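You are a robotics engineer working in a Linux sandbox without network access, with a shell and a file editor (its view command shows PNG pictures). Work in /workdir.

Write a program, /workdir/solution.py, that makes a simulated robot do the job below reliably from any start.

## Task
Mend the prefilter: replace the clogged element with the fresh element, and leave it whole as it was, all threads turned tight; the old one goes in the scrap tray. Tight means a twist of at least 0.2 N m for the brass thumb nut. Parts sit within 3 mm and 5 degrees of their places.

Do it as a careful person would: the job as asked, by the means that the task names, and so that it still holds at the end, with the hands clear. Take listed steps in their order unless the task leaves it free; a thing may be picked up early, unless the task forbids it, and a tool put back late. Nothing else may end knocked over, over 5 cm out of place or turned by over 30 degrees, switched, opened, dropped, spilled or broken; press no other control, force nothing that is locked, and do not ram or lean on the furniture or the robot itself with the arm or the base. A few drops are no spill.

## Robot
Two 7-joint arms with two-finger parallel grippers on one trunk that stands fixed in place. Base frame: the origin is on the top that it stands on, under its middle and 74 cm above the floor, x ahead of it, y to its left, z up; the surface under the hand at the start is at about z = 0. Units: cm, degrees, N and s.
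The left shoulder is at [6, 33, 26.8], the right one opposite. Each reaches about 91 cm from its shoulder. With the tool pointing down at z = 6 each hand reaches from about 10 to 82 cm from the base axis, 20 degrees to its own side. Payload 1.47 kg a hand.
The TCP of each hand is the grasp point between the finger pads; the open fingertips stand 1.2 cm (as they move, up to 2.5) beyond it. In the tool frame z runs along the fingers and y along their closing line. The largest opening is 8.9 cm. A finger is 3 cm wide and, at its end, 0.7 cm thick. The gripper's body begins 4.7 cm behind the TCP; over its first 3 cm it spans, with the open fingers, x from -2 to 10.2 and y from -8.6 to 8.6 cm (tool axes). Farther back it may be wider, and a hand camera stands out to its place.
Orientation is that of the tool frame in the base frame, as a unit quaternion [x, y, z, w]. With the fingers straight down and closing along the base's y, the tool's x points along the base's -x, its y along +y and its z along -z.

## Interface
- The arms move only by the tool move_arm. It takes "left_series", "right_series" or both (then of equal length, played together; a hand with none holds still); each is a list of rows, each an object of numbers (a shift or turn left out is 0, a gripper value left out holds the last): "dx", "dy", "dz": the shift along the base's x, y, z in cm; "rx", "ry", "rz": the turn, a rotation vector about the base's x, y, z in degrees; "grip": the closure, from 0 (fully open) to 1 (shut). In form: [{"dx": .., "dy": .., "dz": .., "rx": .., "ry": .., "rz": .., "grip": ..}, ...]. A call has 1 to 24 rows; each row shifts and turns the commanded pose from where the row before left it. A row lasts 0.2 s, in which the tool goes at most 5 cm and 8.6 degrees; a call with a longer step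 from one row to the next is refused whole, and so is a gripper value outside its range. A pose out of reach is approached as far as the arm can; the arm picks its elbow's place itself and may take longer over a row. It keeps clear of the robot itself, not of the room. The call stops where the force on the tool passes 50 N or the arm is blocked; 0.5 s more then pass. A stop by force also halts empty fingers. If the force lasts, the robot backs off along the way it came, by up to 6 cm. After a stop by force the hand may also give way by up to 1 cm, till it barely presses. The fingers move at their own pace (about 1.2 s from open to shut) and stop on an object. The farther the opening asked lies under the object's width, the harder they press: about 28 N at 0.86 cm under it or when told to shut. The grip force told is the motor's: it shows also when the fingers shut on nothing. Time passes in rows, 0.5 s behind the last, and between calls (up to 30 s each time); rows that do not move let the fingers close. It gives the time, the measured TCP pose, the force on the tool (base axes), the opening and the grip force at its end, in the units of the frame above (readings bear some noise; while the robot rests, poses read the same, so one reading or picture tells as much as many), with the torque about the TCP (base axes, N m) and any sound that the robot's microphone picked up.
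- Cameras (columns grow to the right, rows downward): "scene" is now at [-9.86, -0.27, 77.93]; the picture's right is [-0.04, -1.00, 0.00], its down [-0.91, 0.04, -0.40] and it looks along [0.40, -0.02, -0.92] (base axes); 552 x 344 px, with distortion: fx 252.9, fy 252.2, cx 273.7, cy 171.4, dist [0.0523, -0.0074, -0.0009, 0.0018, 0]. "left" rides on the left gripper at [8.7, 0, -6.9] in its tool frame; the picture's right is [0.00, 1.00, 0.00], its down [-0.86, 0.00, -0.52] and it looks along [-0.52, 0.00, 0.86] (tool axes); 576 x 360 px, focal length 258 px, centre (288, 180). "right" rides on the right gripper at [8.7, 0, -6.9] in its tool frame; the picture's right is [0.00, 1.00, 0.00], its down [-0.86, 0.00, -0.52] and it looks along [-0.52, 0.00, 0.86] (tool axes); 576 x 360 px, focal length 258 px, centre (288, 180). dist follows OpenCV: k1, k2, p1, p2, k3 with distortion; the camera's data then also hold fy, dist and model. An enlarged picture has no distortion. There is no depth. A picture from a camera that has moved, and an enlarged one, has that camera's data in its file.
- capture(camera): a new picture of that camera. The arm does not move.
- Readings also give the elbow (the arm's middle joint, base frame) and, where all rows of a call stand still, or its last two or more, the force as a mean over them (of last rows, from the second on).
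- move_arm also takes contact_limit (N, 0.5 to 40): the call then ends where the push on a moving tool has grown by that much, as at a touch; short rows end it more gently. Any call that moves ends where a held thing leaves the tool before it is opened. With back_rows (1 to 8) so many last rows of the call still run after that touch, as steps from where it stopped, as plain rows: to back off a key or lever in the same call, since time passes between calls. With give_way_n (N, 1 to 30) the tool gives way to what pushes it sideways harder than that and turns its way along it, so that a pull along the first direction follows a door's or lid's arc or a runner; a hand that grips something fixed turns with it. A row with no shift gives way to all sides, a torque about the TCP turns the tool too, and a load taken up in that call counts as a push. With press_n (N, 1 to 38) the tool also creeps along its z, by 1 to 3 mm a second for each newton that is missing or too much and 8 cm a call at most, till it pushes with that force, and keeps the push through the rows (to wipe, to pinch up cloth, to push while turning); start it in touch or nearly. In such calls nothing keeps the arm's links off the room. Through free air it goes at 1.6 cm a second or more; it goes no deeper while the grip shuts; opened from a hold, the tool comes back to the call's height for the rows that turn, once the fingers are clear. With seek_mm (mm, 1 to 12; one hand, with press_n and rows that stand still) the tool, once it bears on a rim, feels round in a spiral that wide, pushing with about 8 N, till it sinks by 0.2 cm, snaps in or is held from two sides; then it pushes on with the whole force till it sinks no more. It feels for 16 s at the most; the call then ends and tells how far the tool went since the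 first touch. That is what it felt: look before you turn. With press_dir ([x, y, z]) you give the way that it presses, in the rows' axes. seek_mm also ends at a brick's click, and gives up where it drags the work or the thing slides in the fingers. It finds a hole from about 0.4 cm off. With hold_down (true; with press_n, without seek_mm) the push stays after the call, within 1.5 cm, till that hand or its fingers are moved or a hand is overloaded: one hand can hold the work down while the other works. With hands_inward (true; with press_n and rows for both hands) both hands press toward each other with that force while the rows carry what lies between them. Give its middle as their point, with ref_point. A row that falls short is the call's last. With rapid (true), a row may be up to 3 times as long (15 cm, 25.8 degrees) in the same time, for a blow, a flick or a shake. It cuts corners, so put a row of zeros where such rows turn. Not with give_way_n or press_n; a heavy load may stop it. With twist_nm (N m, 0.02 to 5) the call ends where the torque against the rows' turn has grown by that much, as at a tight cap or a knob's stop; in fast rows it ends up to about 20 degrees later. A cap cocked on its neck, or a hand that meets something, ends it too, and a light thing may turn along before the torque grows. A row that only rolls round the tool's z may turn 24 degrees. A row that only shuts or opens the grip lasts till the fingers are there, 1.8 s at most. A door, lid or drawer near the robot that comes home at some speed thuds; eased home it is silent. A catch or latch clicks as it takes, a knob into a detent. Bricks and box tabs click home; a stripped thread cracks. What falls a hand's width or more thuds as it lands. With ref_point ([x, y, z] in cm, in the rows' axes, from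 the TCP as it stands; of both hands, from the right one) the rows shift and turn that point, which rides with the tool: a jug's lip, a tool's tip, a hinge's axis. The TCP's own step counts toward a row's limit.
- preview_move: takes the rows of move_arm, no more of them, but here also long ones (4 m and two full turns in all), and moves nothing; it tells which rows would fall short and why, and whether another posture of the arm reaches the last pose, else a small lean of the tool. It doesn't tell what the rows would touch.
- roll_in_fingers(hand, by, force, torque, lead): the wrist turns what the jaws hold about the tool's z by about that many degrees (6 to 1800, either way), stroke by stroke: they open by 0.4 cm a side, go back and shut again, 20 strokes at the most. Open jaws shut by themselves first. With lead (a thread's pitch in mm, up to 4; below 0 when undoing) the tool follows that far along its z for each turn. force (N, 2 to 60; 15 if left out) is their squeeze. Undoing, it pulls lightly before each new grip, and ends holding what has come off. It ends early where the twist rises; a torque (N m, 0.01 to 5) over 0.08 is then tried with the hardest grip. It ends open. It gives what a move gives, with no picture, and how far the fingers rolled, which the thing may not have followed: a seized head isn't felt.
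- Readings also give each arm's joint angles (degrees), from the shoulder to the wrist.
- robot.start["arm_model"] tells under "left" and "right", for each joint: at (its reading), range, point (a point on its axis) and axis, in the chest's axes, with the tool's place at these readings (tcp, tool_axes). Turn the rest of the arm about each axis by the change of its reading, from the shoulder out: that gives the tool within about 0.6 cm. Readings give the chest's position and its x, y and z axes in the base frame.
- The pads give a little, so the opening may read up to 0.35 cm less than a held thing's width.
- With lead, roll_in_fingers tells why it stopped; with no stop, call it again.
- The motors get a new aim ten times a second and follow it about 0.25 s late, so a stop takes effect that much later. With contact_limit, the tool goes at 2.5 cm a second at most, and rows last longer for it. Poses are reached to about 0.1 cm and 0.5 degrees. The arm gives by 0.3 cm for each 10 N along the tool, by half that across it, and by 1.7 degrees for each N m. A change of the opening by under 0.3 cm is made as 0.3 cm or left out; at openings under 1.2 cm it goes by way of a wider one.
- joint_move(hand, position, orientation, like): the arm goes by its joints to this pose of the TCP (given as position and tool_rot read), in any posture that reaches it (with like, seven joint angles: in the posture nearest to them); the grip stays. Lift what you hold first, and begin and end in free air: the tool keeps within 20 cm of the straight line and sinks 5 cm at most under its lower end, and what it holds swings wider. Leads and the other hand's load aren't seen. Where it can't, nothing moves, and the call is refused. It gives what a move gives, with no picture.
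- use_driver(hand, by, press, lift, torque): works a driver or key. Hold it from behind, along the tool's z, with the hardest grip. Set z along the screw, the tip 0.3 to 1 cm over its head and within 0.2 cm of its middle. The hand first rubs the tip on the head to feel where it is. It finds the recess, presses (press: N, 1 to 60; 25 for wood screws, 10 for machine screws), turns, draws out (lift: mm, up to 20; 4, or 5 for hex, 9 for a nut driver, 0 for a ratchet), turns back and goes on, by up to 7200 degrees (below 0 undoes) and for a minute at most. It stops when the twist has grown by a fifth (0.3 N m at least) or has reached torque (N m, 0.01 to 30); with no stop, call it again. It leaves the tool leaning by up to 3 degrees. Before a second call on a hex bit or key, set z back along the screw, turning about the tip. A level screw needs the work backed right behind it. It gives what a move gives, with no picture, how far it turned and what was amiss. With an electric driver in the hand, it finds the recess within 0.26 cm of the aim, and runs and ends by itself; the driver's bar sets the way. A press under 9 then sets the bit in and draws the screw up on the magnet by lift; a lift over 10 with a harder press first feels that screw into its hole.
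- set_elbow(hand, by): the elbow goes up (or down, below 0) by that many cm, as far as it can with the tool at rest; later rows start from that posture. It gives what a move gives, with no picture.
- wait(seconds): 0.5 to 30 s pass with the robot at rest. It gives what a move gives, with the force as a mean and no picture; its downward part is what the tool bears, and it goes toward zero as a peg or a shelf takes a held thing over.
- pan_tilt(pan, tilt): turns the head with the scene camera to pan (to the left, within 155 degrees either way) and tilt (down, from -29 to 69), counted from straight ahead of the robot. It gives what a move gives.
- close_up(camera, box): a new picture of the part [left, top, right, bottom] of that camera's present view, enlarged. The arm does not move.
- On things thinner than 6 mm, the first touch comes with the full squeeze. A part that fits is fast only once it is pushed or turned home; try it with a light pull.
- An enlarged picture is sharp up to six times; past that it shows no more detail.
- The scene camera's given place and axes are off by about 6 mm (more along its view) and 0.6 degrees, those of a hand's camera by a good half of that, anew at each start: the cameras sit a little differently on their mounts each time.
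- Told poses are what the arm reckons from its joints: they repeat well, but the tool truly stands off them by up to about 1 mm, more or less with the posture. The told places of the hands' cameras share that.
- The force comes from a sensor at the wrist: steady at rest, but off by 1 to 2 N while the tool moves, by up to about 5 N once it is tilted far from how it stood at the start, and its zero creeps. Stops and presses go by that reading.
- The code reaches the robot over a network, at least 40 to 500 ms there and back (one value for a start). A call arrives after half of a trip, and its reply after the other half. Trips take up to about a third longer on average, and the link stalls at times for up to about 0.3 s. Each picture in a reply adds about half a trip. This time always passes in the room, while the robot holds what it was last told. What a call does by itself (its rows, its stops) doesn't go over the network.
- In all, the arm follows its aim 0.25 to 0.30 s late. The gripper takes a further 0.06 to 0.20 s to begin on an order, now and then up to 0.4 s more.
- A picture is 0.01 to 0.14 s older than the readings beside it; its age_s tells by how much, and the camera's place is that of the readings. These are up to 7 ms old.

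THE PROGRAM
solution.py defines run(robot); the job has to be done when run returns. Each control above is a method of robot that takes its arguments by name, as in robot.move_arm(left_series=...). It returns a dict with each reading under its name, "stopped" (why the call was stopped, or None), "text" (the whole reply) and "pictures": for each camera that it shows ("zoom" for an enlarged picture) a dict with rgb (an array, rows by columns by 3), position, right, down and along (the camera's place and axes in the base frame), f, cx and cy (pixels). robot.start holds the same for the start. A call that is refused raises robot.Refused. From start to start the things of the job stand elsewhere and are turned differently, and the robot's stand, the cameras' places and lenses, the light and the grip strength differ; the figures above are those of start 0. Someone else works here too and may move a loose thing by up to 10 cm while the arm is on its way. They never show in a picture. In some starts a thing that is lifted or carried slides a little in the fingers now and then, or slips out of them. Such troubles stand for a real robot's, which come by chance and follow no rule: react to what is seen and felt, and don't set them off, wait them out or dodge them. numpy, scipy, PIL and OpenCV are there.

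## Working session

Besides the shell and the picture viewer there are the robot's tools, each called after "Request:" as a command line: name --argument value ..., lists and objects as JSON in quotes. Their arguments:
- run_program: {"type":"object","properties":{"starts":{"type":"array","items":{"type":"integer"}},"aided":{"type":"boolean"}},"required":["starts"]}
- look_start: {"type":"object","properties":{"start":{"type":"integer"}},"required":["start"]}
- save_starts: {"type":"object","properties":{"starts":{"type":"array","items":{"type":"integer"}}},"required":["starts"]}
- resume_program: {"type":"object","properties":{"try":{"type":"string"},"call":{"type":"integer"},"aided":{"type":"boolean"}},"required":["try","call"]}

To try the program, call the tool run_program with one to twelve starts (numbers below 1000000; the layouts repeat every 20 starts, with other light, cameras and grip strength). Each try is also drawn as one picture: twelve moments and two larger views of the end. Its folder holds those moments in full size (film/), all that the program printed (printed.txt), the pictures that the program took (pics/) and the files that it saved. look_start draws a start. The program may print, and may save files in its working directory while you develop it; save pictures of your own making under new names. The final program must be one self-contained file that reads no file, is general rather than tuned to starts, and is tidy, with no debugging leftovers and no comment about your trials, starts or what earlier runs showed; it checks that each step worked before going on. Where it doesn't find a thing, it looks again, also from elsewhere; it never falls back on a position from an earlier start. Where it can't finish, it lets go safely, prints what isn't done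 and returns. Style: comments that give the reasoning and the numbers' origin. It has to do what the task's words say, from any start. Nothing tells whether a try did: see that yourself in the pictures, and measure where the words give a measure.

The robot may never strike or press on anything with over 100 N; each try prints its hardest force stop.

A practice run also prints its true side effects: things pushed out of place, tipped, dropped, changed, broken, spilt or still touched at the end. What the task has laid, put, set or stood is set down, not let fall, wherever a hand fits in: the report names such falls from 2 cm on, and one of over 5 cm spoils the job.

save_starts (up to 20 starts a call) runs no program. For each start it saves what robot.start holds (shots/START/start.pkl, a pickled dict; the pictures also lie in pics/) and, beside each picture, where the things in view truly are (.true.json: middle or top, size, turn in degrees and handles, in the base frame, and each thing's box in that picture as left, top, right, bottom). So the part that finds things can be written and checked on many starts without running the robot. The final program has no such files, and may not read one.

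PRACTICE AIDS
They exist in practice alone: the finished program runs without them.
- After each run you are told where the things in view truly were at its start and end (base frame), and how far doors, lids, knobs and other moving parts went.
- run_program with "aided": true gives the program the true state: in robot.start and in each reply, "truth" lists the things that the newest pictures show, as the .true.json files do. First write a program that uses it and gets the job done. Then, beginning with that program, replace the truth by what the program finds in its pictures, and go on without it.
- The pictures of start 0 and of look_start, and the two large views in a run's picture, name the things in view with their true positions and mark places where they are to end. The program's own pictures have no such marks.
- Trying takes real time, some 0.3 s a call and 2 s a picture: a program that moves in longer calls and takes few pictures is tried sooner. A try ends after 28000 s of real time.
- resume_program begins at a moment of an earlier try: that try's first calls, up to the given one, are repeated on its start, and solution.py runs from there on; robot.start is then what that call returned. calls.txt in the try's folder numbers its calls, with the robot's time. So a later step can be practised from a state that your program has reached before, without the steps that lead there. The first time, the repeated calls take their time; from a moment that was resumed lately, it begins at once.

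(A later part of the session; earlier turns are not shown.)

```bash
cd /workdir && cat dev/c_see.py dev/d_table.py
```

```text
# ---------------------------------------------------------------- seeing

class View:
    """One picture with the camera that took it. What it shows on the `screens` (flat quadrangles) is ignored."""

    def __init__(self, picture, screens):
        self.rgb, self.screens = np.asarray(picture["rgb"], np.float32), screens
        self.origin = np.array(picture["position"], float)
        self.axes = np.array([picture[k] for k in ("right", "down", "along")], float)
        self.focus = np.array([picture["f"], picture.get("fy") or picture["f"]])
        self.centre = np.array([picture["cx"], picture["cy"]])
        self.dist = picture.get("dist")
        # The green table is the reference for all colours, which takes the camera's cast out.
        green, blue = tints(self.rgb[::4, ::4])
        table = green > 0.1
        self.table_tints = (np.median(green[table]), np.median(blue[table])) if table.mean() > 0.1 else (0.22, -0.11)

    def placed(self, origin, axes):
        view = copy.copy(self)
        view.origin, view.axes = origin, axes
        return view

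    def pixels(self, points):
        local = (np.asarray(points, float) - self.origin) @ self.axes.T
        depth = np.maximum(local[..., 2], 1e-3)
        x, y = local[..., 0] / depth, local[..., 1] / depth
        if self.dist is not None:
            k1, k2, p1, p2, k3 = self.dist
            r2 = np.minimum(x * x + y * y, 3.0)
            gain = 1 + r2 * (k1 + r2 * (k2 + r2 * k3))
            x, y = (x * gain + 2 * p1 * x * y + p2 * (r2 + 2 * x * x),
                    y * gain + 2 * p2 * x * y + p1 * (r2 + 2 * y * y))
        return np.stack([x, y], -1) * self.focus + self.centre

    def shows(self, points):
        uv = self.pixels(points)
        seen = ((uv >= 0) & (uv <= np.array(self.rgb.shape[1::-1]) - 1)).all(-1)
        for corners in self.screens:    # for a point high over the table they are mere background
            rays = corners - self.origin
            sides = np.sign((points - self.origin) @ np.cross(rays, np.roll(rays, 1, 0)).T)
            seen &= (abs(sides.sum(-1)) < 4) | (points[..., 2] > 3.0)
        return seen

    def colours(self, points):
        uv = self.pixels(points).astype(np.float32)
        return cv2.remap(self.rgb, uv[..., 0], uv[..., 1], cv2.INTER_LINEAR, borderMode=cv2.BORDER_REPLICATE)

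    def plan(self, xy, z, half, cell):
        """A square grid of points at the height z, and the colours seen there."""
        steps = np.arange(-half, half + cell / 2, cell)
        x, y = np.meshgrid(xy[0] + steps, xy[1] + steps, indexing="ij")
        points = np.stack([x, y, np.full_like(x, z)], -1)
        return points, self.colours(points)

    def cast(self, points, z):
        """Where the lines of sight through these points meet the level z."""
        ray = np.asarray(points, float) - self.origin
        return (self.origin + ray * (z - self.origin[2]) / ray[..., 2:])[..., :2]


def circle(xy, z, radii, count):
    """Points on concentric level circles, as an array of angles by radii by 3."""
    turn = np.linspace(0, 2 * np.pi, count, endpoint=False)[:, None]
    radii = np.atleast_1d(radii)[None]
    x, y = xy[0] + radii * np.cos(turn), xy[1] + radii * np.sin(turn)
    return np.stack([x, y, np.full_like(x, z)], -1)


def tints(colours):
    """Green over red and blue over green, as logarithms: they hardly change with the light."""
    log = np.log(np.asarray(colours) + 8.0)
    return log[..., 1] - log[..., 0], log[..., 2] - log[..., 1]


def colour_maps(colours, table_tints):
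    """How surely each cell has each of the parts' colours, from 0 to 1.

    Against the table's tints, white and bare metal lie near (-0.25, 0), brass and the clogged element near
    (-0.45, -0.7), the blue ring near (0.1, 0.5), the red tray near (-1.1, 0) and the table seen through the
    clear bowl near (-0.15, 0); the limits lie between them.
    """
    def beyond(value, blur):
        return np.clip(0.5 + value / blur, 0, 1).astype(np.float32)

    green, blue = (tint - table for tint, table in zip(tints(colours), table_tints))
    glare = beyond(colours[..., :2].min(-1) - 235, 20)  # a highlight washes out any colour
    white = beyond(colours.min(-1) - 235, 20)           # but on brass it seldom turns quite white
    plain = beyond(green + 0.6, 0.2) * beyond(blue + 0.3, 0.15)
    return {"yellow": np.maximum(beyond(-0.25 - blue, 0.15) * beyond(green + 0.9, 0.2), glare - 0.7 * white),
            "pale": np.maximum(beyond(-0.12 - green, 0.1) * plain, glare),
            "clear": np.maximum(beyond(-0.07 - green, 0.08) * plain, glare),
            "blue": beyond(blue - 0.2, 0.15)}


class Plan:
    """A picture redrawn as seen from above at one height, to match edges and colours on."""

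    def __init__(self, view, xy, z, half, cell):
        self.view, self.z, self.cell, self.facings = view, z, cell, {}
        self.points, colours = view.plan(xy, z, half, cell)
        seen = view.shows(self.points)
        gx, gy = np.gradient(cv2.GaussianBlur(np.log(colours + 20.0), (0, 0), 0.9), axis=(0, 1))
        self.moments = np.dstack([(a * b).sum(-1) * seen for a, b in ((gx, gx), (gy, gy), (gx, gy))])
        self.maps = {name: share * seen for name, share in colour_maps(colours, view.table_tints).items()}

    def cells(self, xy):
        """Plan points as (column, row), the order in which OpenCV takes them."""
        return ((xy - self.points[0, 0, :2]) / self.cell)[..., ::-1].astype(np.float32)

    @staticmethod
    def clarity(moments, normal):
        """How clear an edge with this normal is: one half at a change of 4 % a cell, none if 34 degrees askew."""
        xx, yy, cross = np.moveaxis(moments, -1, 0)
        c, s = np.float32(np.cos(np.radians(normal))), np.float32(np.sin(np.radians(normal)))
        across = xx * c * c + yy * s * s + 2 * cross * c * s
        edge = np.maximum(np.sqrt(np.maximum(across, 0)) - 1.5 * np.sqrt(np.maximum(xx + yy - across, 0)), 0)
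        return edge / (edge + 0.04)

    def votes(self, points, normals, weights, reach):
        """The weighted clarity of an outline for each shift of up to `reach` cells."""
        size = 2 * reach + 1
        votes = np.zeros((size, size), np.float32)
        for cell, normal, weight in zip(self.cells(points).tolist(), normals, weights):
            normal = 5 * round(normal / 5) % 180
            if normal not in self.facings:
                self.facings[normal] = self.clarity(self.moments, normal)
            votes += np.float32(weight) * cv2.getRectSubPix(self.facings[normal], (size, size), cell)
        return votes

    def outline(self, kind, pose):
        """A thing's edges as points, normals and weights. Ten dummy points favour poses that explain more."""
        here, ahead = (self.view.cast(p, self.z) for p in kind.contours(pose, self.view.origin))
        lengths = 10 * np.linalg.norm(ahead - here, axis=1)
        return here, np.degrees(np.arctan2(*(ahead - here).T[::-1])) + 90, lengths / (lengths.sum() + 10)

    def stencils(self, kind, pose):
        """Weights for each colour's map: for it inside the thing's silhouette, against it in a band around."""
        labels = np.zeros(self.points.shape[:2], np.uint8)
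        hulls = [(kind.placed(hull, pose), k + 1) for k, hull in enumerate(kind.hulls.values())]
        for hull, label in sorted(hulls, key=lambda h: -np.linalg.norm(h[0].mean(0) - self.view.origin)):
            corners = np.int32(8 * self.cells(self.view.cast(hull, self.z)))
            cv2.fillConvexPoly(labels, cv2.convexHull(corners), label, shift=3)
        band = (cv2.dilate(labels, cv2.getStructuringElement(cv2.MORPH_ELLIPSE, (7, 7))) > 0) & (labels == 0)
        stencils = {}
        for k, part in enumerate(kind.parts):   # the thin ring counts threefold: only it tells an element's ends apart
            weight = 3.0 if part.colour == "blue" else 1.0
            stencils[part.colour] = stencils.get(part.colour, 0) + (labels == k + 1) * weight
        area = max(sum(s.sum() for s in stencils.values()), 1)
        return {colour: np.float32(s / area - 0.5 * band / max(band.sum(), 1)) for colour, s in stencils.items()}

    def score(self, kind, pose):
        """How much better than by chance a thing in this pose explains the picture: half by edges, half by colours."""
        points, normals, weights = self.outline(kind, pose)
        moments = cv2.remap(self.moments, self.cells(points)[None], None, cv2.INTER_LINEAR)[0]
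        fill = sum((self.maps[colour] * s).sum() for colour, s in self.stencils(kind, pose).items())
        return float(self.clarity(moments, normals) @ weights + fill) / 2 - kind.chance

    def sweep(self, kind, pose, half):
        """The best score of this pose when shifted by up to `half`, and the pose so shifted."""
        n = round(half / self.cell)
        votes = self.votes(*self.outline(kind, pose), n)
        for colour, stencil in self.stencils(kind, pose).items():
            votes += cv2.matchTemplate(self.maps[colour], stencil[n:-n, n:-n], cv2.TM_CCORR)
        best = np.unravel_index(votes.argmax(), votes.shape)
        return float(votes[best]) / 2 - kind.chance, pose + np.r_[(np.array(best) - n) * self.cell, 0, 0, 0, 0]


def guess_poses(view, kind, xy, half, floor, tilts):
    """Scored poses of a thing that rests on this level within `half` of xy, the best first."""
    # The outline changes with the direction of view, so it is drawn anew for tiles some 25 degrees wide.
    count = math.ceil(half / (0.22 * (view.origin[2] - floor)))
    tile, found = half / count, []
    for shift, tilt in itertools.product(itertools.product(range(1 - count, count, 2), repeat=2), tilts):
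        middle, z = np.asarray(xy)[:2] + tile * np.array(shift), floor + kind.level(tilt)
        plan = Plan(view, middle, z, tile + 1.4 * kind.size, kind.step / 3)
        if plan.maps[kind.head.colour].sum() * plan.cell ** 2 < 2.0:  # less than half a nut's face
            continue
        turns = 360 if tilt % 180 else 1 if kind.round else 180
        rolls = [0, 45, 90, 135] if floor and tilt and not kind.round else [0]   # on the table a bar lies level
        tried = [plan.sweep(kind, np.array([*middle, z, angle, tilt, roll]), tile) for roll in rolls
                 for angle in np.arange(0, turns, min(15, 35 / kind.size))]  # the far end moves 0.6 cm a step
        kept = []
        for score, pose in sorted(tried, key=lambda t: -t[0]):
            if all(apart(pose, other) > 1.5 or abs(wrap(pose[3] - other[3])) > 40 for _, other in kept):
                kept.append((score, pose))
        found += kept[:3]
    return sorted(found, key=lambda f: -f[0])


def refine_pose(views, kind, pose, doubt):
    """Fit a guess from the first view to all views, which tell its height. Gives its score less `doubt`, and it."""
    plans = [Plan(view, pose, pose[2], 3.0 + 1.4 * kind.size, kind.step / 3) for view in views]

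    def score(p):  # a thing is more likely to rest as it does on a flat top
        askew = abs(p[4] - kind.nearest_rest(p[4]))
        return np.mean([plan.score(kind, p) for plan in plans]) - doubt(kind, p) - 0.001 * askew

    sight = np.r_[(views[0].origin - pose[:3]) / (views[0].origin[2] - pose[2]), 0, 0, 0]
    pose = max((pose + rise * sight for rise in np.arange(-0.25, 2.6, 0.25)), key=score)
    best, turn = score(pose), math.degrees(1 / kind.size)
    moves = [sight, *np.diag([1, 1, 1, turn, turn, 0])[:5]]
    if pose[4] % 180 and not kind.round:    # a roll; and a swing of the tilt that leaves the bar's bearing as it is
        moves += [turn * np.array(move) for move in ([0, 0, 0, 0, 0, 1], [0, 0, 0, 3, 0, -3])]
    for step in (0.3, 0.15, 0.07):
        for _ in range(6):
            before = best
            for move, sign in itertools.product(moves, (step, -step)):
                trial = score(pose + sign * move)
                if trial > best + 1e-4:
                    best, pose = trial, pose + sign * move
            if best == before:
                break
    return best, pose


class Disc(NamedTuple):
    xy: np.ndarray
    score: float
    yellow: bool


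def fit_disc(view, xy, z, radius):
    """Refine a disc on its rim; gives its middle, its radius and the share of the rim that agrees."""
    xy, size = np.array(xy, float), radius
    for window in (0.18, 0.08):
        points = circle(xy, z, size * (1 + np.linspace(-window, window, 41)), 90)
        colours = cv2.GaussianBlur(view.colours(points), (0, 0), sigmaX=0.2 / window, sigmaY=0.6)
        slope = np.linalg.norm(np.gradient(colours, axis=1), axis=-1)
        # The innermost strong edge on each spoke is the face's rim; those farther out belong to the flank.
        crest = (slope[:, 1:-1] >= slope[:, :-2]) & (slope[:, 1:-1] > slope[:, 2:])
        crest &= slope[:, 1:-1] > 0.45 * slope.max(1, keepdims=True)
        index = crest.argmax(1) + 1
        good = crest.any(1) & (slope[np.arange(90), index] > 6 * window)
        if good.sum() < 20:
            return xy, size, 0.0
        rim = points[np.arange(90), index, :2][good]
        fit = least_squares(lambda p: np.linalg.norm(rim - p[:2], axis=1) - p[2], [*xy, size],
                            loss="cauchy", f_scale=0.015 * radius)
        xy, size = fit.x[:2], fit.x[2]
    return xy, size, float((abs(fit.fun) < 0.035 * radius).sum() / 90)


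def find_discs(view, xy, half, z, radius, share=0.62, tolerance=0.12):
    """Level discs of this radius and height within `half` of xy, of whose rim `share` is seen; clearest first."""
    xy, cell = np.asarray(xy)[:2], radius / 10
    reach, normals = round(half / cell), range(0, 360, 10)
    plan = Plan(view, xy, z, (reach + 13) * cell, cell)
    votes = plan.votes(np.array([xy + radius * unit(a) for a in normals]), normals, [1 / 36] * 36, reach)
    peaks = np.argwhere((votes > share) & (votes >= cv2.dilate(votes, np.ones((7, 7)))))
    discs = []
    for peak in sorted(peaks, key=lambda p: -votes[tuple(p)])[:8]:
        middle, size, seen = fit_disc(view, xy + (peak - reach) * cell, z, radius)
        face = np.median(view.colours(circle(middle, z, [0.5 * size, 0.7 * size], 24)).reshape(-1, 3), 0)
        new = all(apart(middle, disc.xy) > radius for disc in discs)
        if new and seen >= 0.8 * share and abs(size / radius - 1) < tolerance:
            discs.append(Disc(middle, float(votes[tuple(peak)]) * seen, bool(tints(face)[1] < -0.35)))
    return sorted(discs, key=lambda d: -d.score)


def find_nut_pairs(view, xy, half):
    """Pairs of brass discs at the height and the spacing of the fitted nuts."""
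    nuts = [disc.xy for disc in find_discs(view, xy, half, NUT_TOP, NUT.head.radius) if disc.yellow]
    return [sorted(pair, key=sum) for pair in itertools.combinations(nuts, 2) if abs(apart(*pair) - STUD_SPAN) < 0.6]


def find_tray(view, xy, half):
    """Middle and bearing of the red patch, if it has the whole tray's size."""
    points, colours = view.plan(xy, TRAY_RIM - 0.2, half, 0.2)
    green, blue = tints(cv2.GaussianBlur(colours, (0, 0), 1.0))
    red = ((green < -0.5) & (blue > -0.4) & view.shows(points)).astype(np.uint8)
    count, labels = cv2.connectedComponents(red)
    for label in range(1, count):
        middle, size, angle = cv2.minAreaRect(points[labels == label][:, :2].astype(np.float32))
        if np.allclose(sorted(size, reverse=True), 2 * TRAY_HALF, atol=1.5):
            return np.array(middle), angle + 90 * (size[1] > size[0])
    return None


def on_leaflet(stands, across, up):
    """Points of the leaflet's board for stands at (x, y, bearing); -1 and 1 are the board's edges."""
    turn = np.exp(1j * np.radians(stands[..., 2:]))
    plan = turn * (across * LEAFLET_HALF[0] + 1j * ((up + 1) / 2 * LEAFLET_LEAN - LEAFLET_HALF[1]))
    return np.stack(np.broadcast_arrays(stands[..., :1] + plan.real, stands[..., 1:2] + plan.imag,
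                                        (up + 1) / 2 * LEAFLET_TOP), -1)


def find_leaflet(view, xy, edge_gaps):
    """The stand on the table whose board is brightest against its surroundings, by a coarse and a fine search."""
    along, edge, best = np.tile(np.linspace(-0.9, 0.9, 7), 2), np.repeat([-1, 1], 7), np.array([*xy, 0.0])
    for half, step, margin in ((60.0, 2.0, 0.1), (3.0, 0.3, 0.04)):     # 3 degrees move its ends by 1 cm
        steps = np.arange(-half, half, step)
        stands = best + np.array(list(itertools.product(steps, steps, 3 * steps)))
        stands, scores = stands[edge_gaps(on_leaflet(stands, np.array([-1, 1]), -1)).min(1) > -6.0], []
        for batch in np.array_split(stands, len(stands) // 5000 + 1):
            inside, outside = (on_leaflet(batch, np.r_[along, size * edge], np.r_[size * edge, along])
                               for size in (1 - margin, 1 + margin))
            contrast = np.log((view.colours(inside)[..., 0] + 20) / (view.colours(outside)[..., 0] + 20))
            scores += list((np.clip(contrast, -0.4, 0.4) * view.shows(outside)).mean(1))
        best = stands[np.argmax(scores)]
    return best


class Camera:
    """One of the robot's cameras, for whole and for enlarged pictures."""

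    def __init__(self, robot, name, screens):
        self.robot, self.name, self.screens = robot, name, screens

    def whole(self):
        return View(self.robot.capture(camera=self.name)["pictures"][self.name], self.screens)

    def part(self, wide, point, reach):
        """A picture of `reach` cm round a point, enlarged by no more than the six times that stay sharp."""
        height, width = wide.rgb.shape[:2]
        half = max(wide.focus[1] * reach / max((point - wide.origin) @ wide.axes[2], 1.0), height / 11.5)
        if half >= height / 2:
            return self.whole()
        half = np.array([half * width / height, half])
        middle = np.clip(wide.pixels(point), half, [width, height] - half)
        box = [int(round(v)) for v in (*(middle - half), *(middle + half))]
        return View(self.robot.close_up(camera=self.name, box=box)["pictures"]["zoom"], self.screens)


class HeadCamera(Camera):
    """The scene camera. `shift` is how far it is off its given place."""

    def __init__(self, robot, screens):
        super().__init__(robot, "scene", screens)
        self.shift, self.wide = np.zeros(3), None

    def look(self, point=None, reach=None):
        if point is None:
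            view = self.wide = self.whole()
        else:
            view = self.part(self.wide, point, reach)
        return view.placed(view.origin + self.shift, view.axes)


class HandCamera(Camera):
    """A hand's camera. `mount` is its shift and turn from the seat that it is told to have."""

    def __init__(self, robot, hand, screens):
        super().__init__(robot, hand.side, screens)
        self.hand, self.lens, back = hand, View(robot.start["pictures"][hand.side], screens), hand.rot.inv()
        self.seat, self.mount = (back.apply(self.lens.origin - hand.pos), back.apply(self.lens.axes)), np.zeros(6)

    def pose(self, pos, rot, mount):
        return (pos + rot.apply(self.seat[0] + mount[:3]),
                (rot * Rotation.from_rotvec(mount[3:], degrees=True)).apply(self.seat[1]))

    def look(self, point, reach):
        pose = self.pose(self.hand.pos, self.hand.rot, self.mount)
        return self.part(self.lens.placed(*pose), point, reach).placed(*pose)

    def calibrate(self, sightings, studs):
        """Fit the mount and both studs to sightings of the nuts; gives the studs and the median miss.

        A mounting error turns with the wrist and the studs do not, so sightings at different rolls part them.
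        """
        def misses(p):
            for index, pos, rot, ray in sightings:
                origin, axes = self.pose(pos, rot, p[4:])
                line = ray @ axes
                yield (origin + line * (NUT_TOP - origin[2]) / line[2])[:2] - p[2 * index:2 * index + 2]

        def misfit(p):  # the mount is off by some 0.4 cm and degrees; arcsinh softens a bad sighting
            return np.concatenate([p[4:] / 0.4, *(3 * np.arcsinh(miss / 0.06) for miss in misses(p))])

        fit = least_squares(misfit, np.r_[studs[0], studs[1], self.mount]).x
        self.mount = fit[4:]
        return [fit[:2], fit[2:4]], float(np.median([np.linalg.norm(miss) for miss in misses(fit)]))



# ---------------------------------------------------------------- what stands where

class Block(NamedTuple):
    """An upright prism with a rounded rectangle for its plan."""
    xy: np.ndarray
    top: float
    radius: float = 0.0
    half: tuple = (0.0, 0.0)
    angle: float = 0.0

    def gap(self, points):
        """The gap to each point, below 0 inside. Height counts double, since it is known better."""
        over = abs((points[..., :2] - self.xy) @ axes(self.angle).T) - self.half
        beside = np.linalg.norm(np.maximum(over, 0), axis=-1) + np.minimum(over.max(-1), 0) - self.radius
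        return np.maximum(beside, 2 * (points[..., 2] - self.top))


@functools.cache
def hand_shape(opening, lean=0.0):
    """Points on the hand's outside in the tool frame: fingers, knuckles, body, wrist and camera."""
    half = opening / 2
    cuts = np.array([(-20.0, 4.5, 4.5), (-7.7, 3.8, 4.5), (-4.7, 2.0, max(half + 4.2, 6.5)), (-3.2, 1.8, half + 4.0),
                     (-1.5, 1.5, half + 2.6), (0.5, 1.3, half + 1.0), (FINGER_TIP, 1.3, half + 0.8)])  # z, x, y
    square = [(x, y) for x in (-1, 0, 1) for y in np.linspace(-1, 1, 9) if x or abs(y) == 1]
    points = [(x * np.interp(z, cuts[:, 0], cuts[:, 1]), y * np.interp(z, cuts[:, 0], cuts[:, 2]), z)
              for z in (*cuts[:, 0], 1.5, -0.5, -2.4, -4.0, -5.7, -6.7, *np.arange(-9, -20, -1.4)) for x, y in square]
    camera = [(x, y, -4.7) for x in np.linspace(3.0, 10.2, 6) for y in np.linspace(-2.5, 2.5, 5)]
    wrist = 6.0 if lean < 30 else WRIST_OFFSET + 4.5    # in a far lean its bend may hang low on any side
    points += [(*wrist * unit(turn), -WRIST_BACK) for turn in range(0, 360, 15)]
    return np.array([*points, *camera, (11.0, -2.5, -8.5), (11.0, 2.5, -8.5)])


class Thing:
    """A loose part. Its `place` is "home" on the filter, "aside" on the table, "tray", or "astray"."""

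    def __init__(self, name, kind, place):
        self.name, self.kind, self.place, self.pose = name, kind, place, None
        self.misses = []    # the grips that have failed on it since it was last held

    xy = property(lambda self: self.pose[:2])
    upright = property(lambda self: abs(self.pose[4]) < 38)

    def stand(self, xy, floor, angle=0.0, tilt=0):
        self.pose = np.array([*xy[:2], floor + self.kind.level(tilt), angle, tilt, 0.0])

    def point(self, height):
        """The point of its axis at this height over its foot."""
        return self.kind.placed([0, 0, height], self.pose)

    def hull(self):
        return self.kind.placed(self.kind.hull, self.pose)

    def blocks(self):
        for part, hull in self.kind.hulls.items():
            points, plan = self.kind.placed(hull, self.pose), axes(self.pose[3])
            low, high = (f(points[:, :2] @ plan.T, axis=0) for f in (np.min, np.max))
            radius = part.radius * (self.pose[4] % 180 == 0)
            half = np.maximum((high - low) / 2 - radius, 0)
            yield Block((low + high) / 2 @ plan, points[:, 2].max(), radius, half, self.pose[3])


class Table:
    """What stands on the table, to keep the hand and its load clear of it."""

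    def __init__(self):
        self.blocks = {"mast": [Block(np.zeros(2), 80.0, 1.5, (2.5, 2.0)), Block(np.zeros(2), 3.0, 5.5)],
                       "shoulders": [Block(xy, 40.0, 8.5) for xy in SHOULDER.values()]}
        self.edges, self.screens = np.array([[1.0, 0.0, -1000.0]]), []     # none are known yet

    def note(self, thing):
        self.blocks[thing.name] = list(thing.blocks())

    def note_filter(self, studs):
        """The plate with the socket and the studs; the pipe fittings may be on either of its long sides."""
        centre, axis = np.mean(studs, 0), bearing(studs[1] - studs[0])
        self.blocks["filter"] = [Block(centre, 1.0, 0.0, (7.7, 4.2), axis), Block(centre, 4.5, 3.2),
                                 Block(centre, 3.3, 1.0, (1.2, 4.6), axis)]
        self.blocks["studs"] = [Block(stud, STUD_TOP, 1.0) for stud in studs]   # too thick to pass between two points

    def note_tray(self, middle, angle):
        walls = [Block(middle + side * TRAY_HALF * across @ axes(angle), TRAY_RIM, 0.2, TRAY_HALF * across[::-1], angle)
                 for side in (-1, 1) for across in np.eye(2)]
        self.blocks.update({"tray": [Block(middle, TRAY_FLOOR, 0.0, TRAY_HALF, angle)], "tray walls": walls})

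    def chart(self, view):
        """Note the table's edges and the leaflet's stand, as a flight of steps, from the head's view."""
        self.screens.clear()
        points, colours = view.plan(MIDDLE, 0.0, 64.0, 0.5)
        top = (tints(cv2.GaussianBlur(colours, (0, 0), 0.8))[0] > view.table_tints[0] - 0.15) & view.shows(points)
        labels = cv2.connectedComponents(cv2.morphologyEx(np.uint8(top), cv2.MORPH_OPEN, np.ones((5, 5))))[1]
        hull = ConvexHull(points[labels == np.bincount(labels[labels > 0]).argmax()][:, :2])
        # The short sides of the outline only round off corners, where an arm or the leaflet hides the table.
        self.edges = hull.equations[np.linalg.norm(np.diff(hull.points[hull.simplices], axis=1)[:, 0], axis=1) > 8.0]
        stand = find_leaflet(view, MIDDLE, self.edge_gaps)
        xy, angle, corners = stand[:2], stand[2], np.array([(-1, -1), (1, -1), (1, 1), (-1, 1)])
        self.blocks["leaflet"] = [Block(xy + inset * unit(angle + 90), LEAFLET_TOP * (k + 1) / 8, 0.5,
                                        LEAFLET_HALF - [0, inset], angle)
                                  for k, inset in enumerate(np.arange(8) * LEAFLET_LEAN / 16)]
        # Its print shows the very parts that are looked for, so the board and its foot are screened off.
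        self.screens += [on_leaflet(stand, *(1.03 * corners.T)),
                         np.c_[xy + corners * (LEAFLET_HALF + 0.5) @ axes(angle), np.zeros(4)]]
        LOG("leaflet", stand)

    def edge_gaps(self, points, facing=-1.0):
        """The gap to the table's edges, or to those that face ahead by that much. They are seen to about 1.5 cm."""
        edges = self.edges[self.edges[:, 0] >= facing]
        return -(points[..., :2] @ edges[:, :2].T + edges[:, 2]).max(-1) - 1.5

    def wall_gaps(self, points):
        """Walls stand behind the table's far edges."""
        return self.edge_gaps(points, 0.3)

    def gaps(self, points, but=()):
        """The gap from each point to anything but the things named."""
        gaps = [block.gap(points) for name, blocks in self.blocks.items() if name not in but for block in blocks]
        return np.min(gaps if "walls" in but else [*gaps, self.wall_gaps(points)], 0)

    def room(self, points, but=()):
        return float(self.gaps(points, but).min())

    def doubt(self, kind, pose):
        """What a match loses where a thing cannot rest: 0.1 a cm that it floats, sinks in or is off the table."""
        hull = kind.placed(kind.hull, pose)
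        floor, room = hull[:, 2].min(), self.room(hull, ("walls",))
        # The table's level is exact, whereas the blocks are up to 1 cm too big.
        floats, sinks = min(floor - 0.2, room - 0.6), max(-floor - 0.2, -room - 1.0)
        return 0.1 * max(0.0, floats, sinks, -self.edge_gaps(hull).min() - 3.0)

    def free_spots(self, thing, avoid, awkward):
        """Places to put a thing aside, each with a cost: best are near ones with room round them, in easy reach.

        It should still be in reach after a push of 10 cm. The cover needs more margin for that: it moves
        farther if it tips, and it can only be gripped from a few sides.
        """
        grid = MIDDLE + np.array(list(itertools.product(np.arange(-30, 30, 1.5), repeat=2)))
        radius = max(part.radius + 0.7 * part.half_length for part in thing.kind.parts)
        gap, edge = self.gaps(np.c_[grid, np.zeros(len(grid))]) - radius, self.edge_gaps(grid)
        way, right = (np.linalg.norm(grid - xy, axis=1) for xy in (thing.xy, SHOULDER["right"]))
        more = 0.0 if thing.kind.round else 5.0
        robot = [(SHOULDER["left"], 24 + more), ((0, 0), 21 + more), (SHOULDER["right"], 32 + more)]
        unease = np.maximum(right - 62, 0) + np.maximum(15 + 2 * more - edge, 0) + sum(
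            np.maximum(least - np.linalg.norm(grid - xy, axis=1), 0) for xy, least in [*robot, *avoid])
        costs, spots = 0.1 * way - 0.4 * np.minimum(gap, 5.5) + 0.3 * unease, []
        for k in np.argsort(costs):
            if (len(spots) < 60 and gap[k] > 1.5 and edge[k] > 6 and not awkward(grid[k], -2.0)
                    and all(apart(grid[k], xy) > 2.5 for _, xy in spots)):
                spots.append((costs[k], grid[k]))
        return spots
```

```bash
cd /workdir && sed -n 1,470p dev/e_job.py
```

```text
# ---------------------------------------------------------------- getting about

class Grip(NamedTuple):
    """How a thing is taken. With a `turn` the hand leans back by that much before it sets the thing down."""
    aim: Aim
    width: float
    soft: bool
    turn: float = 0.0
    square: bool = False    # upright, from above and on its middle: fit for putting it into the filter

    opening = property(lambda self: self.width + 1.8)

    def resembles(self, other):
        roll, lean = abs(self.aim.phi - other.aim.phi), abs(self.aim.lean - other.aim.lean)
        return self.width == other.width and roll < 35 and lean < 30


class Mover:
    """Moves the working hand, and what it holds, over the table without touching anything."""

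    RIGHT_ASIDE = np.array([30.0, -14.0, 42.0])     # out of the head camera's view of the table
    # The left arm rests swung round to the back; it gets there high and clear of the table's things.
    LEFT_WAY = [Aim(np.array([36.0, 48.0, 36.0]), 27.0), Aim(np.array([11.0, 82.0, 32.0]), 85.0),
                Aim(np.array([-22.0, 78.0, 32.0]), 122.0)]

    def __init__(self, robot):
        self.robot, self.table = robot, Table()
        self.left, self.right = (Hand(robot, side, self.table.wall_gaps) for side in ("left", "right"))
        self.hand, self.load, self.grip = self.right, None, None

    def shape(self, opening, lean):
        """Points on the hand and its load, in the tool frame."""
        cargo = [self.grip.aim.local(self.load.hull())] if self.load else []
        return np.vstack([hand_shape(opening, lean), *cargo])

    def rolls(self, xy, angle=0.0, every=15):
        """The values of phi that the wrist allows at xy, at steps from a bearing."""
        rolls = [self.hand.roll_to(angle + turn, xy) for turn in range(0, 360, every)]
        return [phi for phi in rolls if abs(phi - self.hand.outward(xy)) <= WRIST_RANGE + 12]

    def strain(self, aim, shape, but=(), hand=None):
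        """A cost for a pose: the room that it lacks of 3 cm, and how near it takes the arm to its limits.

        A touch counts more, most of all one of the gripper's body: a fingertip that lands early may still grip.
        """
        hand = hand or self.hand
        stretch = max(0.0, apart(aim.carry([0, 0, -WRIST_BACK]), SHOULDER[hand.side]) - 65.0)
        roll, gaps = abs(aim.phi - hand.outward(aim.pos)), self.table.gaps(aim.carry(shape), but)
        spins = aim.lean > FAR_LEAN and 1 < roll < 40   # the wrist passes its dead centre well only in the arm's plane
        room = max(0.0, 3.0 - gaps.min()) + max(0.0, -gaps.min()) + 3.0 * max(0.0, 0.3 - gaps[shape[:, 2] < 0].min())
        wrist = 0.002 * roll + 0.1 * max(0.0, roll - WRIST_RANGE + 5)
        return room + wrist + 10.0 * (spins or hand.cramped(aim)) + 0.3 * stretch

    def upright(self, aim):
        """Where a far lean begins and ends: high up, and as far toward the middle as the upright hand needs."""
        hand, shape = self.hand, self.shape(OPEN, 0.0)
        shoulder, outward = SHOULDER[hand.side], hand.outward(aim.pos)
        for xy in np.linspace(shoulder + np.clip(apart(aim.pos, shoulder), 34.0, 60.0) * unit(outward), MIDDLE, 12):
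            pose = Aim(at(xy, HIGH), aim.phi + hand.outward(xy) - outward)
            if not (hand.awkward(xy, 0.0) or hand.cramped(pose)) and self.table.room(pose.carry(shape)) > 3.0:
                break
        return pose

    def route(self, entry, goal):
        """Poses that lead up and across to over `entry`, if the arm can follow them and go on to the goal."""
        hand, table, start = self.hand, self.table, self.hand.pose
        shape = self.shape(max(hand.width, 6.6), max(start.lean, goal.lean))
        to_wall = min(1.0, table.wall_gaps(start.carry(shape)).min() - 0.1)
        detour = Aim(at(MIDDLE, 0), hand.outward(MIDDLE))
        for via in ([], [entry._replace(pos=start.pos)], [start._replace(pos=entry.pos)], [detour]):
            way = [start, *via, entry]
            passed = [a.toward(b, share).at_height(0) for a, b in zip(way, way[1:]) for share in np.linspace(0, 1, 16)]
            swept = np.vstack([aim.carry(shape) for aim in passed])
            z = CRUISE - FINGER_TIP - swept[:, 2].min()
            while table.room(swept + [0, 0, z], ("mast", "shoulders", "walls")) < 1.0:  # the arm minds the robot itself
                z += 2.0
            way = [aim.at_height(max(z, aim.pos[2])) for aim in way]
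            passed = [aim.at_height(z) for aim in passed[1:]] + [entry, goal]
            if (all(abs(aim.phi - hand.outward(aim.pos)) < WRIST_RANGE + 12 for aim in via)
                    and not any(hand.cramped(aim) for aim in passed)
                    and table.wall_gaps(swept).min() > to_wall and hand.reaches([*way, entry, goal])):
                return way
        return None

    def go_over(self, goals, opening=None, backs=(0.0,)):
        """Go to over the first goal in reach, or over a pose that far back along the tool; gives its number.

        The hand travels upright to a goal with a far lean, and takes up the lean by the joints.
        """
        hand = self.hand
        if hand.pose.lean > FAR_LEAN:
            self.straighten()
        for (index, goal), back in itertools.product(enumerate(goals[:30]), backs):
            entry = goal.backed(back)
            if goal.lean > FAR_LEAN:
                descent, start = [*map(entry.at_height, np.linspace(HIGH, entry.pos[2], 5)), goal], self.upright(entry)
                way = not any(map(hand.cramped, descent)) and hand.posture(*descent) and self.route(start, start)
            else:
                way = self.route(entry, goal)
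            if way:
                LOG("go_over", index, goal, "z", way[-1].pos[2], len(way))
                hand.move(way[0])
                for aim in way[1:]:
                    hand.move(aim, opening)
                if hand.swung and abs(hand.pose.lean) < 5:
                    hand.raise_elbow()
                if goal.lean <= FAR_LEAN or self.lean_over(entry, goal):
                    return index
        raise OutOfReach("the place is out of reach")

    def lean_over(self, entry, goal):
        """Take up a far lean, and keep it if the way down is in reach: only now can that be previewed."""
        try:
            self.hand.repose(entry.at_height(HIGH))
        except self.robot.Refused:
            return False
        if self.hand.reaches([entry, goal]):
            return True
        self.straighten()
        return False

    def straighten(self):
        """After a lean or a stretch, rise and bring the arm back to its usual posture."""
        hand = self.hand
        hand.feel(at(hand.aim, max(hand.aim[2], 12.0)), 10.0, 2.0)
        hand.head_for(hand.pose.at_height(max(hand.aim[2], HIGH)))
        upright = self.upright(hand.pose)
        if hand.aim[2] < HIGH - 1.0:    # at full stretch, or by the other arm, it has to draw back as it rises
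            hand.head_for(hand.pose._replace(pos=upright.pos))
        hand.repose(upright)

    def lower(self, pos):
        if self.hand.feel(pos, 8.0, 2.0):
            raise Trouble("something is in the hand's way")

    def rise_clear(self):
        """Rise over everything. At the end of its reach the hand must first come in."""
        hand, height = self.hand, max(LEAFLET_TOP + 9.5, self.hand.aim[2])
        if not hand.reaches([hand.pose.at_height(height)]):
            inside = MIDDLE if hand is self.right else MIDDLE + [0, 18]
            with contextlib.suppress(OutOfReach):
                self.go_over([Aim(at(inside, z), hand.outward(inside)) for z in (height, hand.aim[2], CRUISE)])
        hand.head_for(hand.pose.at_height(height))

    def rest_left(self, phi):
        self.left.move(self.LEFT_WAY[0]._replace(phi=phi))
        for aim in self.LEFT_WAY[1:]:
            self.left.repose(aim)
        self.hand = self.right

    def unwind_left(self):
        """Rest the left arm from its first pose, rolling its wrist away from the nearer stop."""
        self.rest_left(self.left.pose.phi + (-70 if self.left.joints[6] > 0 else 90))

    def stand_aside(self):
        """Both arms out of the head camera's view, the right one in its usual posture."""
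        aside = Aim(self.RIGHT_ASIDE, self.right.outward(self.RIGHT_ASIDE))
        if self.hand is self.left:
            self.rise_clear()
            self.rest_left(self.LEFT_WAY[0].phi)
        if np.linalg.norm(self.right.aim - aside.pos) > 1:
            self.rise_clear()
            self.right.head_for(aside)
            self.right.repose(aside)

    def use(self, hand):
        if hand is not self.hand and not self.load:
            self.stand_aside()
            self.hand = hand
            for aim in self.LEFT_WAY[1::-1] if hand is self.left else []:
                hand.repose(aim)

    def choose_hand(self, xy, slack=0.0, other=False):
        """Go on with the hand that reaches a place better, or with the `other` one if it is not far behind."""
        barred = 0.5 * max(0.0, -xy[1])     # on its own side, the waiting right arm is in the left one's way
        lead = self.right.awkward(xy, slack) - self.left.awkward(xy, slack) - barred
        self.use(self.left if (lead > 0) != (other and abs(lead) < 8.0) else self.right)


# ---------------------------------------------------------------- finding things

class Finder(Mover):
    """Measures the filter and the tray, and finds the loose parts wherever and however they lie."""

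    def __init__(self, robot):
        super().__init__(robot)
        self.head, self.first_view = HeadCamera(robot, self.table.screens), None
        self.cameras = {hand: HandCamera(robot, hand, self.table.screens) for hand in (self.left, self.right)}
        self.nuts = [Thing(f"{which} nut", NUT, "home") for which in ("first", "second")]
        self.cover, self.old = Thing("cover", COVER, "home"), Thing("clogged element", CLOGGED, "home")
        self.fresh = Thing("fresh element", FRESH, "aside")
        self.things = [*self.nuts, self.cover, self.old, self.fresh]
        self.studs, self.attempt = None, 0

    camera = property(lambda self: self.cameras[self.hand])
    centre = property(lambda self: np.mean(self.studs, 0))
    axis = property(lambda self: bearing(self.studs[1] - self.studs[0]))
    tray = property(lambda self: self.table.blocks["tray"][0])

    def viewpoints(self, point, z, back):
        """Costs and poses for looking at a point. The camera looks inward, so the hand best stands `back` from it."""
        self.choose_hand(point, slack=8.0)
        width, options = self.hand.width, []
        for phi in self.rolls(point, 7 * self.attempt, 20):
            for shift in itertools.product((back, 12.0, -3.0), (0.0, -8.0, 8.0)):
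                aim = Aim(at(point[:2] + np.array(shift) @ axes(phi), z), phi)
                sight = np.linspace(point, aim.carry(CAMERA), 24)[2:]
                finger = abs(abs(aim.local(sight)) - [0.0, width / 2 + 1.0, 0.0]) < [2.0, 1.6, FINGER_TIP + 0.5]
                hidden = 0.5 * (self.table.room(sight, ("walls", "studs")) < 0) + 5.0 * finger.all(1).any()
                options.append((self.strain(aim, hand_shape(width)) + 0.07 * apart(shift, (back, 0)) + hidden, aim))
        return options

    def look_round(self, xy):
        """A wide picture of a place from 26 cm up, with the square to search in it; none where no hand gets there."""
        try:
            self.go_over(cheapest(self.viewpoints(at(xy, 3.0), 26.0, 8.0)))
        except OutOfReach:
            return
        yield self.camera.look(at(xy, 0), 19.0), xy, 14.0

    def outlooks(self, near=None):
        """Pictures to search, each with the middle and half side of its square: by the head, then by a hand."""
        if near is not None:
            yield from self.look_round(near)
        self.stand_aside()
        yield self.head.look(at(MIDDLE, 0), 28.0), MIDDLE, 26.0
        for shift in sorted(itertools.product((13, -13, 39), (13, -13, 39, -39)), key=np.linalg.norm):
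            xy = MIDDLE + shift
            if self.table.edge_gaps(xy) > -4.0 and not all(hand.awkward(xy, 8.0) for hand in self.cameras):
                yield from self.look_round(xy)

    def changes(self, colour):
        """The head's pictures of the places where it sees this colour and did not see it at first."""
        self.stand_aside()
        now, before = (Plan(view, MIDDLE, 1.5, 60.0, 0.3) for view in (self.head.look(), self.first_view))
        gain = cv2.GaussianBlur(now.maps[colour] - cv2.dilate(before.maps[colour], np.ones((3, 3))), (0, 0), 1.5)
        count, labels = cv2.connectedComponents(np.uint8((gain > 0.4) & (self.table.edge_gaps(now.points) > -3.0)))
        patches = sorted((now.points[labels == label] for label in range(1, count)), key=len, reverse=True)
        for point in (patch.mean(0) for patch in patches[:8] if len(patch) > 8):    # a quarter of a nut's outline
            yield self.head.look(point, 12.0), point[:2], 5.0

    def survey(self):
        """Chart the table and find the filter by its two nuts, then the tray and the fresh element."""
        self.stand_aside()
        self.robot.pan_tilt(pan=8, tilt=62)
        wide = self.head.look()
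        self.table.chart(wide)
        rough = next((pair for outlook in self.outlooks() for pair in find_nut_pairs(*outlook)), None)
        if rough is None:
            raise Lost("the filter is not in sight")
        self.measure_studs(rough)
        shift = at(self.centre - np.mean(rough, 0), 0)   # the hand's camera now tells how far the head's is off
        self.head.shift += shift
        self.first_view = wide.placed(wide.origin + shift, wide.axes)
        self.table.chart(self.first_view)
        self.table.note_filter(self.studs)
        for nut, stud in zip(self.nuts, self.studs):
            nut.stand(stud, BAR_TOP)
        for thing in (self.cover, self.old):
            thing.stand(self.centre, SOCKET_FLOOR, self.axis - 90)
        for thing in self.things[:-1]:
            self.table.note(thing)
        self.search_tray()
        poses = (pose for outlook in self.outlooks() for _, pose in self.guesses(self.fresh, *outlook))
        self.fresh.pose = next(poses, None)
        if self.fresh.pose is None:
            raise Lost("the fresh element is not in sight")
        self.table.note(self.fresh)
        LOG("survey", self.centre, self.axis, self.tray, self.fresh.pose, shift)

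    def measure_studs(self, studs):
        """The parts fit with 1 mm of play, so the studs and the camera's mount are measured from many rolls."""
        self.stand_aside()
        hand, camera, centre, sightings = self.hand, self.camera, np.mean(studs, 0), []
        outward = hand.outward(centre)

        def sight(index, half):
            view = camera.look(at(studs[index], NUT_TOP), NUT.head.radius + half + 0.4)
            for disc in find_discs(view, studs[index], half, NUT_TOP, NUT.head.radius, 0.55)[:1]:
                sightings.append((index, hand.pos, hand.rot, view.axes @ (at(disc.xy, NUT_TOP) - view.origin)))

        hand.move(Aim(at(centre, 36), outward + 60), OPEN)
        hand.move(hand.pose.at_height(24))
        hand.repose(Aim(hand.aim, outward + 60))
        for turn in (60, -30):
            hand.move(Aim(hand.aim, outward + turn))
            sight(0, 3.0)
            sight(1, 3.0)
        if {s[0] for s in sightings} != {0, 1}:
            raise Trouble("the nuts are not where the head saw them")
        studs, miss = camera.calibrate(sightings, studs)
        for index, turns in enumerate([(-55, 25, 105), (105, 25, -55)]):
            for turn in turns:
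                hand.move(Aim(at(studs[index], 18.0), outward + turn))
                sight(index, 0.8)
        self.studs, miss = camera.calibrate(sightings, studs)
        LOG("studs", self.studs, miss, len(sightings), camera.mount, apart(*self.studs))
        if len(sightings) < 7 or miss > 0.12 or abs(apart(*self.studs) - STUD_SPAN) > 0.25:
            raise Trouble("the sightings of the nuts disagree")

    def search_tray(self, last=None):
        """Note where the tray is; it is looked for round its last place first."""
        for view, xy, half in self.outlooks(last):
            found = find_tray(view, xy, half + 8)
            if found:
                LOG("tray", found)
                return self.table.note_tray(*found)
        raise Lost("the tray is not in sight")

    def unclaimed(self, thing, view, pose):
        """Whether no other part is known to show at this pose; the cover is too unlike the rest to matter."""
        others = [other for other in self.things if other is not thing and other.pose is not None
                  and other.place != "astray" and COVER not in (thing.kind, other.kind)]
        return all(apart(pose, view.cast(other.point(share * other.kind.height), pose[2])) > 1.5
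                   for other in others for share in (0.0, 0.5, 1.0))

    def doubt(self, kind, pose):
        """What a match loses for its place. On the pale filter a pale part stands out less, which is allowed for."""
        seated = apart(pose, self.centre) < 1.5 and abs(pose[4]) < 15
        hangs = kind is COVER and min(math.dist(pose[:3], at(xy, STUD_TOP - 2.6)) for xy in self.studs) < 1.2
        return self.table.doubt(kind, pose) - (0.08 * seated + 0.11 * hangs) * (kind.head.colour == "pale")

    def guesses(self, thing, view, xy, half):
        """Scored poses of the thing that this picture suggests and that no other thing explains, the best first."""
        kind = thing.kind
        found = guess_poses(view, kind, xy, half, 0.0, kind.rests + kind.leans * (self.attempt > 0))
        if apart(xy, self.centre) < half + 9:
            found += [guess for along, *perch in kind.perches
                      for guess in guess_poses(view, kind, self.centre + along * unit(self.axis), *perch)]
        found = [(score - self.doubt(kind, pose), pose) for score, pose in found if self.unclaimed(thing, view, pose)]
        LOG("  guesses", thing.name, xy, half, [(s, p[:5].round(1)) for s, p in sorted(found, key=lambda f: -f[0])[:3]])
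        return sorted((guess for guess in found if guess[0] > -0.2), key=lambda guess: -guess[0])

    def leads(self, thing):
        """Poses worth a close look: its last one, then what has changed on the table, then any likeness."""
        tried = [thing.pose]
        yield thing.pose
        if apart(thing.xy, self.centre) < STUD_SPAN:    # over a stud it may show as no change
            stud = min(self.studs, key=lambda xy: apart(xy, thing.xy))
            yield np.r_[stud, STUD_TOP - 1.5, 0.0, 0.0, 0.0]
        searches = ([outlook] for outlook in self.outlooks(thing.xy))
        for outlooks in itertools.chain([self.changes(thing.kind.head.colour)], searches):
            guesses, spent = [guess for outlook in outlooks for guess in self.guesses(thing, *outlook)], len(tried)
            for score, pose in sorted(guesses, key=lambda guess: -guess[0]):
                if score > -0.14 and len(tried) < spent + 2 and all(apart(pose, other) > 2.5 for other in tried):
                    tried.append(pose)
                    yield pose

    def examine(self, thing, lead):
        """Look at a place from two sides, best 20 cm apart; gives the best score and pose for the thing there."""
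        kind, views, half = thing.kind, [], 2.0 + 0.2 * thing.kind.size
        height = max(CRUISE + 0.6 * (kind.size - NUT.size), lead[2] + 10.0)     # for all of it to be in the picture
        costs, aims = zip(*self.viewpoints(lead[:3], height, 4.0))
        eyes = np.array([aim.carry(CAMERA) for aim in aims])
        pairs = np.add.outer(costs, costs) + 0.15 * np.maximum(20 - np.linalg.norm(eyes[:, None] - eyes, axis=-1), 0)
        order = np.argsort(pairs.min(1) + [1e-5 * abs(aim.phi - self.hand.pose.phi) for aim in aims])
        for _ in range(2):
            try:
                order = np.argsort(pairs[order[self.go_over([aims[k] for k in order])]])
            except OutOfReach:
                return -1.0, lead
            views.append(self.camera.look(lead[:3], half + 1.1 * kind.size + 1.0))
            if kind.head.colour == "yellow":    # the leaflet's white margin cannot pass for it, but it may lie there
                views[-1].screens = []
        return self.fit(thing, views, lead, half)

    def fit(self, thing, views, lead, half):
        """The best score and pose within `half` of a lead: each view's guesses are fitted to both views."""
        fits = []
        for order in (views, views[::-1]):
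            guesses = self.guesses(thing, order[0], lead[:2], half)
            near = [pose for _, pose in guesses if apart(pose, lead) < half + 4]
            fits += [refine_pose(order, thing.kind, pose, self.doubt) for pose in near[:4]]
        fits = [fit for fit in fits if any(self.unclaimed(thing, view, fit[1]) for view in views)]
        score, pose = max(fits, key=lambda fit: fit[0], default=(-1.0, lead))
        LOG("examine", thing.name, getattr(self, "hand", None) and self.hand.side, score, pose, TRUTH(thing, pose), [(s, round(p[4])) for s, p in sorted(fits, key=lambda f: -f[0])[1:]])
        return score, pose

    def locate(self, thing):
        """A true match mostly scores 0.1 to 0.35 over chance; a lesser one counts only if none is better."""
        self.table.blocks.pop(thing.name, None)
        best = (-1.0, None)
        for count, lead in enumerate(self.leads(thing)):
            fit = self.examine(thing, lead)
            if fit[0] > -0.05 and apart(fit[1], lead) > 1.5:    # at the window's edge only a part may have matched
                fit = max(fit, self.examine(thing, fit[1]), key=lambda fit: fit[0])
            best = max(best, fit, key=lambda fit: fit[0])
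            if best[0] > max(0.1 - 0.025 * count, 0.02):
                break
        if best[0] < 0:
            raise Lost(f"the {thing.name} is not in sight")
        pose = thing.pose = best[1]
        # On the bare table a thing can only rest in a few ways, which is surer than the fit.
        hull, tilt = thing.hull(), thing.kind.nearest_rest(pose[4])
        alone = self.table.room(hull * [1, 1, 0], ("walls",)) > 0.3
        if alone or (abs(pose[2] - thing.kind.level(tilt)) < 0.5 and abs(pose[4] - tilt) < 12):
            thing.stand(pose, 0.0, pose[3], tilt)
        self.table.note(thing)


# ---------------------------------------------------------------- taking and putting

class Handler(Finder):
    """Picks parts up, stands fallen ones up again, sets them down and fits them."""

    # For each way of resting: the hand's lean as it grips, and its turn. At -33 degrees the camera is 1.4 cm
    # over the table, and at 62 the gripper's body is as near to it. What stands on its head is first laid down.
    RIGHTING = {50: [(-15, 50)], 90: [(-33, 90)], 130: [(-22, 40)], 180: [(-33, 90), (-15, 77)]}
    LEANS = (0, -25, 25, 45, 60)    # for getting at what lies close to something high
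    BACK = 5.5      # this far back along the tool, the fingers are clear of any of the parts

    def __init__(self, robot):
        super().__init__(robot)
        self.blocked = []   # spots where a thing could not be put down, or stood up

    def holds(self, thing, righting):
        """All ways to take the thing, each with a cost. Those that only carry it into the open cost more."""
        kind, (angle, tilt), right = thing.kind, thing.pose[3:5], self.hand is self.right
        top, floor = thing.point(kind.height), max(thing.hull()[:, 2].min(), 0.0)
        along, up = frame(thing.pose).T[1:]
        if apart(thing.xy, self.centre) < 4.0:      # the fingers are not to close on the spigot
            floor = max(floor, min(SPIGOT_TOP, thing.pose[2] - 0.7))
        symmetric = tilt == 180 or (kind.round and thing.upright)     # the part that is gripped stands on its axis
        carrying = 2.3 if thing.place == "aside" else 1.5   # what was put aside lies in the open already

        def around(point, phi, lean, aside=0.0):
            """The aim whose pads get round this point, while the fingertips stay 0.2 cm over the floor."""
            cos, sin = abs(unit(lean))
            aim = Aim(Aim(point, phi, lean).carry([aside, 0, 0]), phi, lean)
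            depth = max(0.8, (floor + 0.2 + FINGER_TIP * cos + FINGER_HALF_WIDTH * sin - aim.pos[2]) / cos)
            return [aim.backed(depth)] if depth < FINGER_TIP + 0.05 else []

        if thing.upright:
            square = right and (thing.place == "home" or (floor < 0.01 and tilt == 0))
            for phi in self.rolls(top, bearing(along), 15 if kind.round else 180):
                if kind.round or square:
                    aim = Aim(top + [0, 0, kind.above], phi)
                    yield 0.0, Grip(aim, 2 * kind.head.radius, kind.head.soft, square=square)
                else:       # a cover that may hang askew is taken by its bowl, and turned straight
                    turn, point = math.degrees(math.asin(up[:2] @ unit(phi))), thing.point(kind.body.high)
                    for lean in (-turn, 0.0):
                        yield -0.3, Grip(Aim(point, phi, lean), 2 * kind.body.radius, False, turn)
        if not kind.round and (thing.upright or 60 < tilt < 115):   # the cover can also be pinched by an end of its bar
            bar = kind.head
            width = 2 * bar.radius if thing.upright else bar.high - bar.low
            for phi, end in itertools.product(self.rolls(top, bearing(along), 180), (-4.3, 4.3)):
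                point = kind.placed([0, end, (bar.low + bar.high) / 2], thing.pose)
                yield from ((2.5, Grip(aim, width, False)) for aim in around(point, phi, 0))
        rolls = self.rolls(top, angle, 90 if kind.round else 180)
        if symmetric or kind is NUT:    # these can be taken with any roll, also in the arm's own plane
            rolls = [*self.rolls(top, angle), self.hand.outward(top)]
        for phi in rolls:
            off = 0.0 if symmetric and kind.round else abs(wrap(phi - angle))
            skew = min(off, 180 - off)
            endwise = skew > 45 and not (symmetric or kind is NUT)
            point = thing.point(kind.height / 2 if endwise else kind.waist)
            grip = Grip(None, kind.height if endwise else 2 * kind.body.radius, kind.body.soft)
            ways = list(itertools.product(self.LEANS, [0], (0.0, -1.0, 1.0) if kind.round else [0.0]))
            if righting and right and (off < 1 or (tilt == 180 and skew < 1)):
                ways += [(lean, turn, 0.0) for lean, turn in self.RIGHTING.get(tilt, [])]
            for lean, turn, aside in ways:
                if not kind.round and abs(wrap(lean + (tilt if off < 90 else -tilt))) < 55:     # the bar is in the way
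                    continue
                cost = 0.0 if turn else carrying + 0.01 * abs(lean) + 0.3 * (skew > 1) + 0.5 * abs(aside)
                yield from ((cost, grip._replace(aim=aim, turn=turn)) for aim in around(point, phi, lean, aside))

    def grips(self, thing, righting):
        """The ways to take the thing, the best first; those like one that has just failed come later."""
        options = [(cost + self.strain(grip.aim, hand_shape(grip.opening, grip.aim.lean), (thing.name, "tray"))
```

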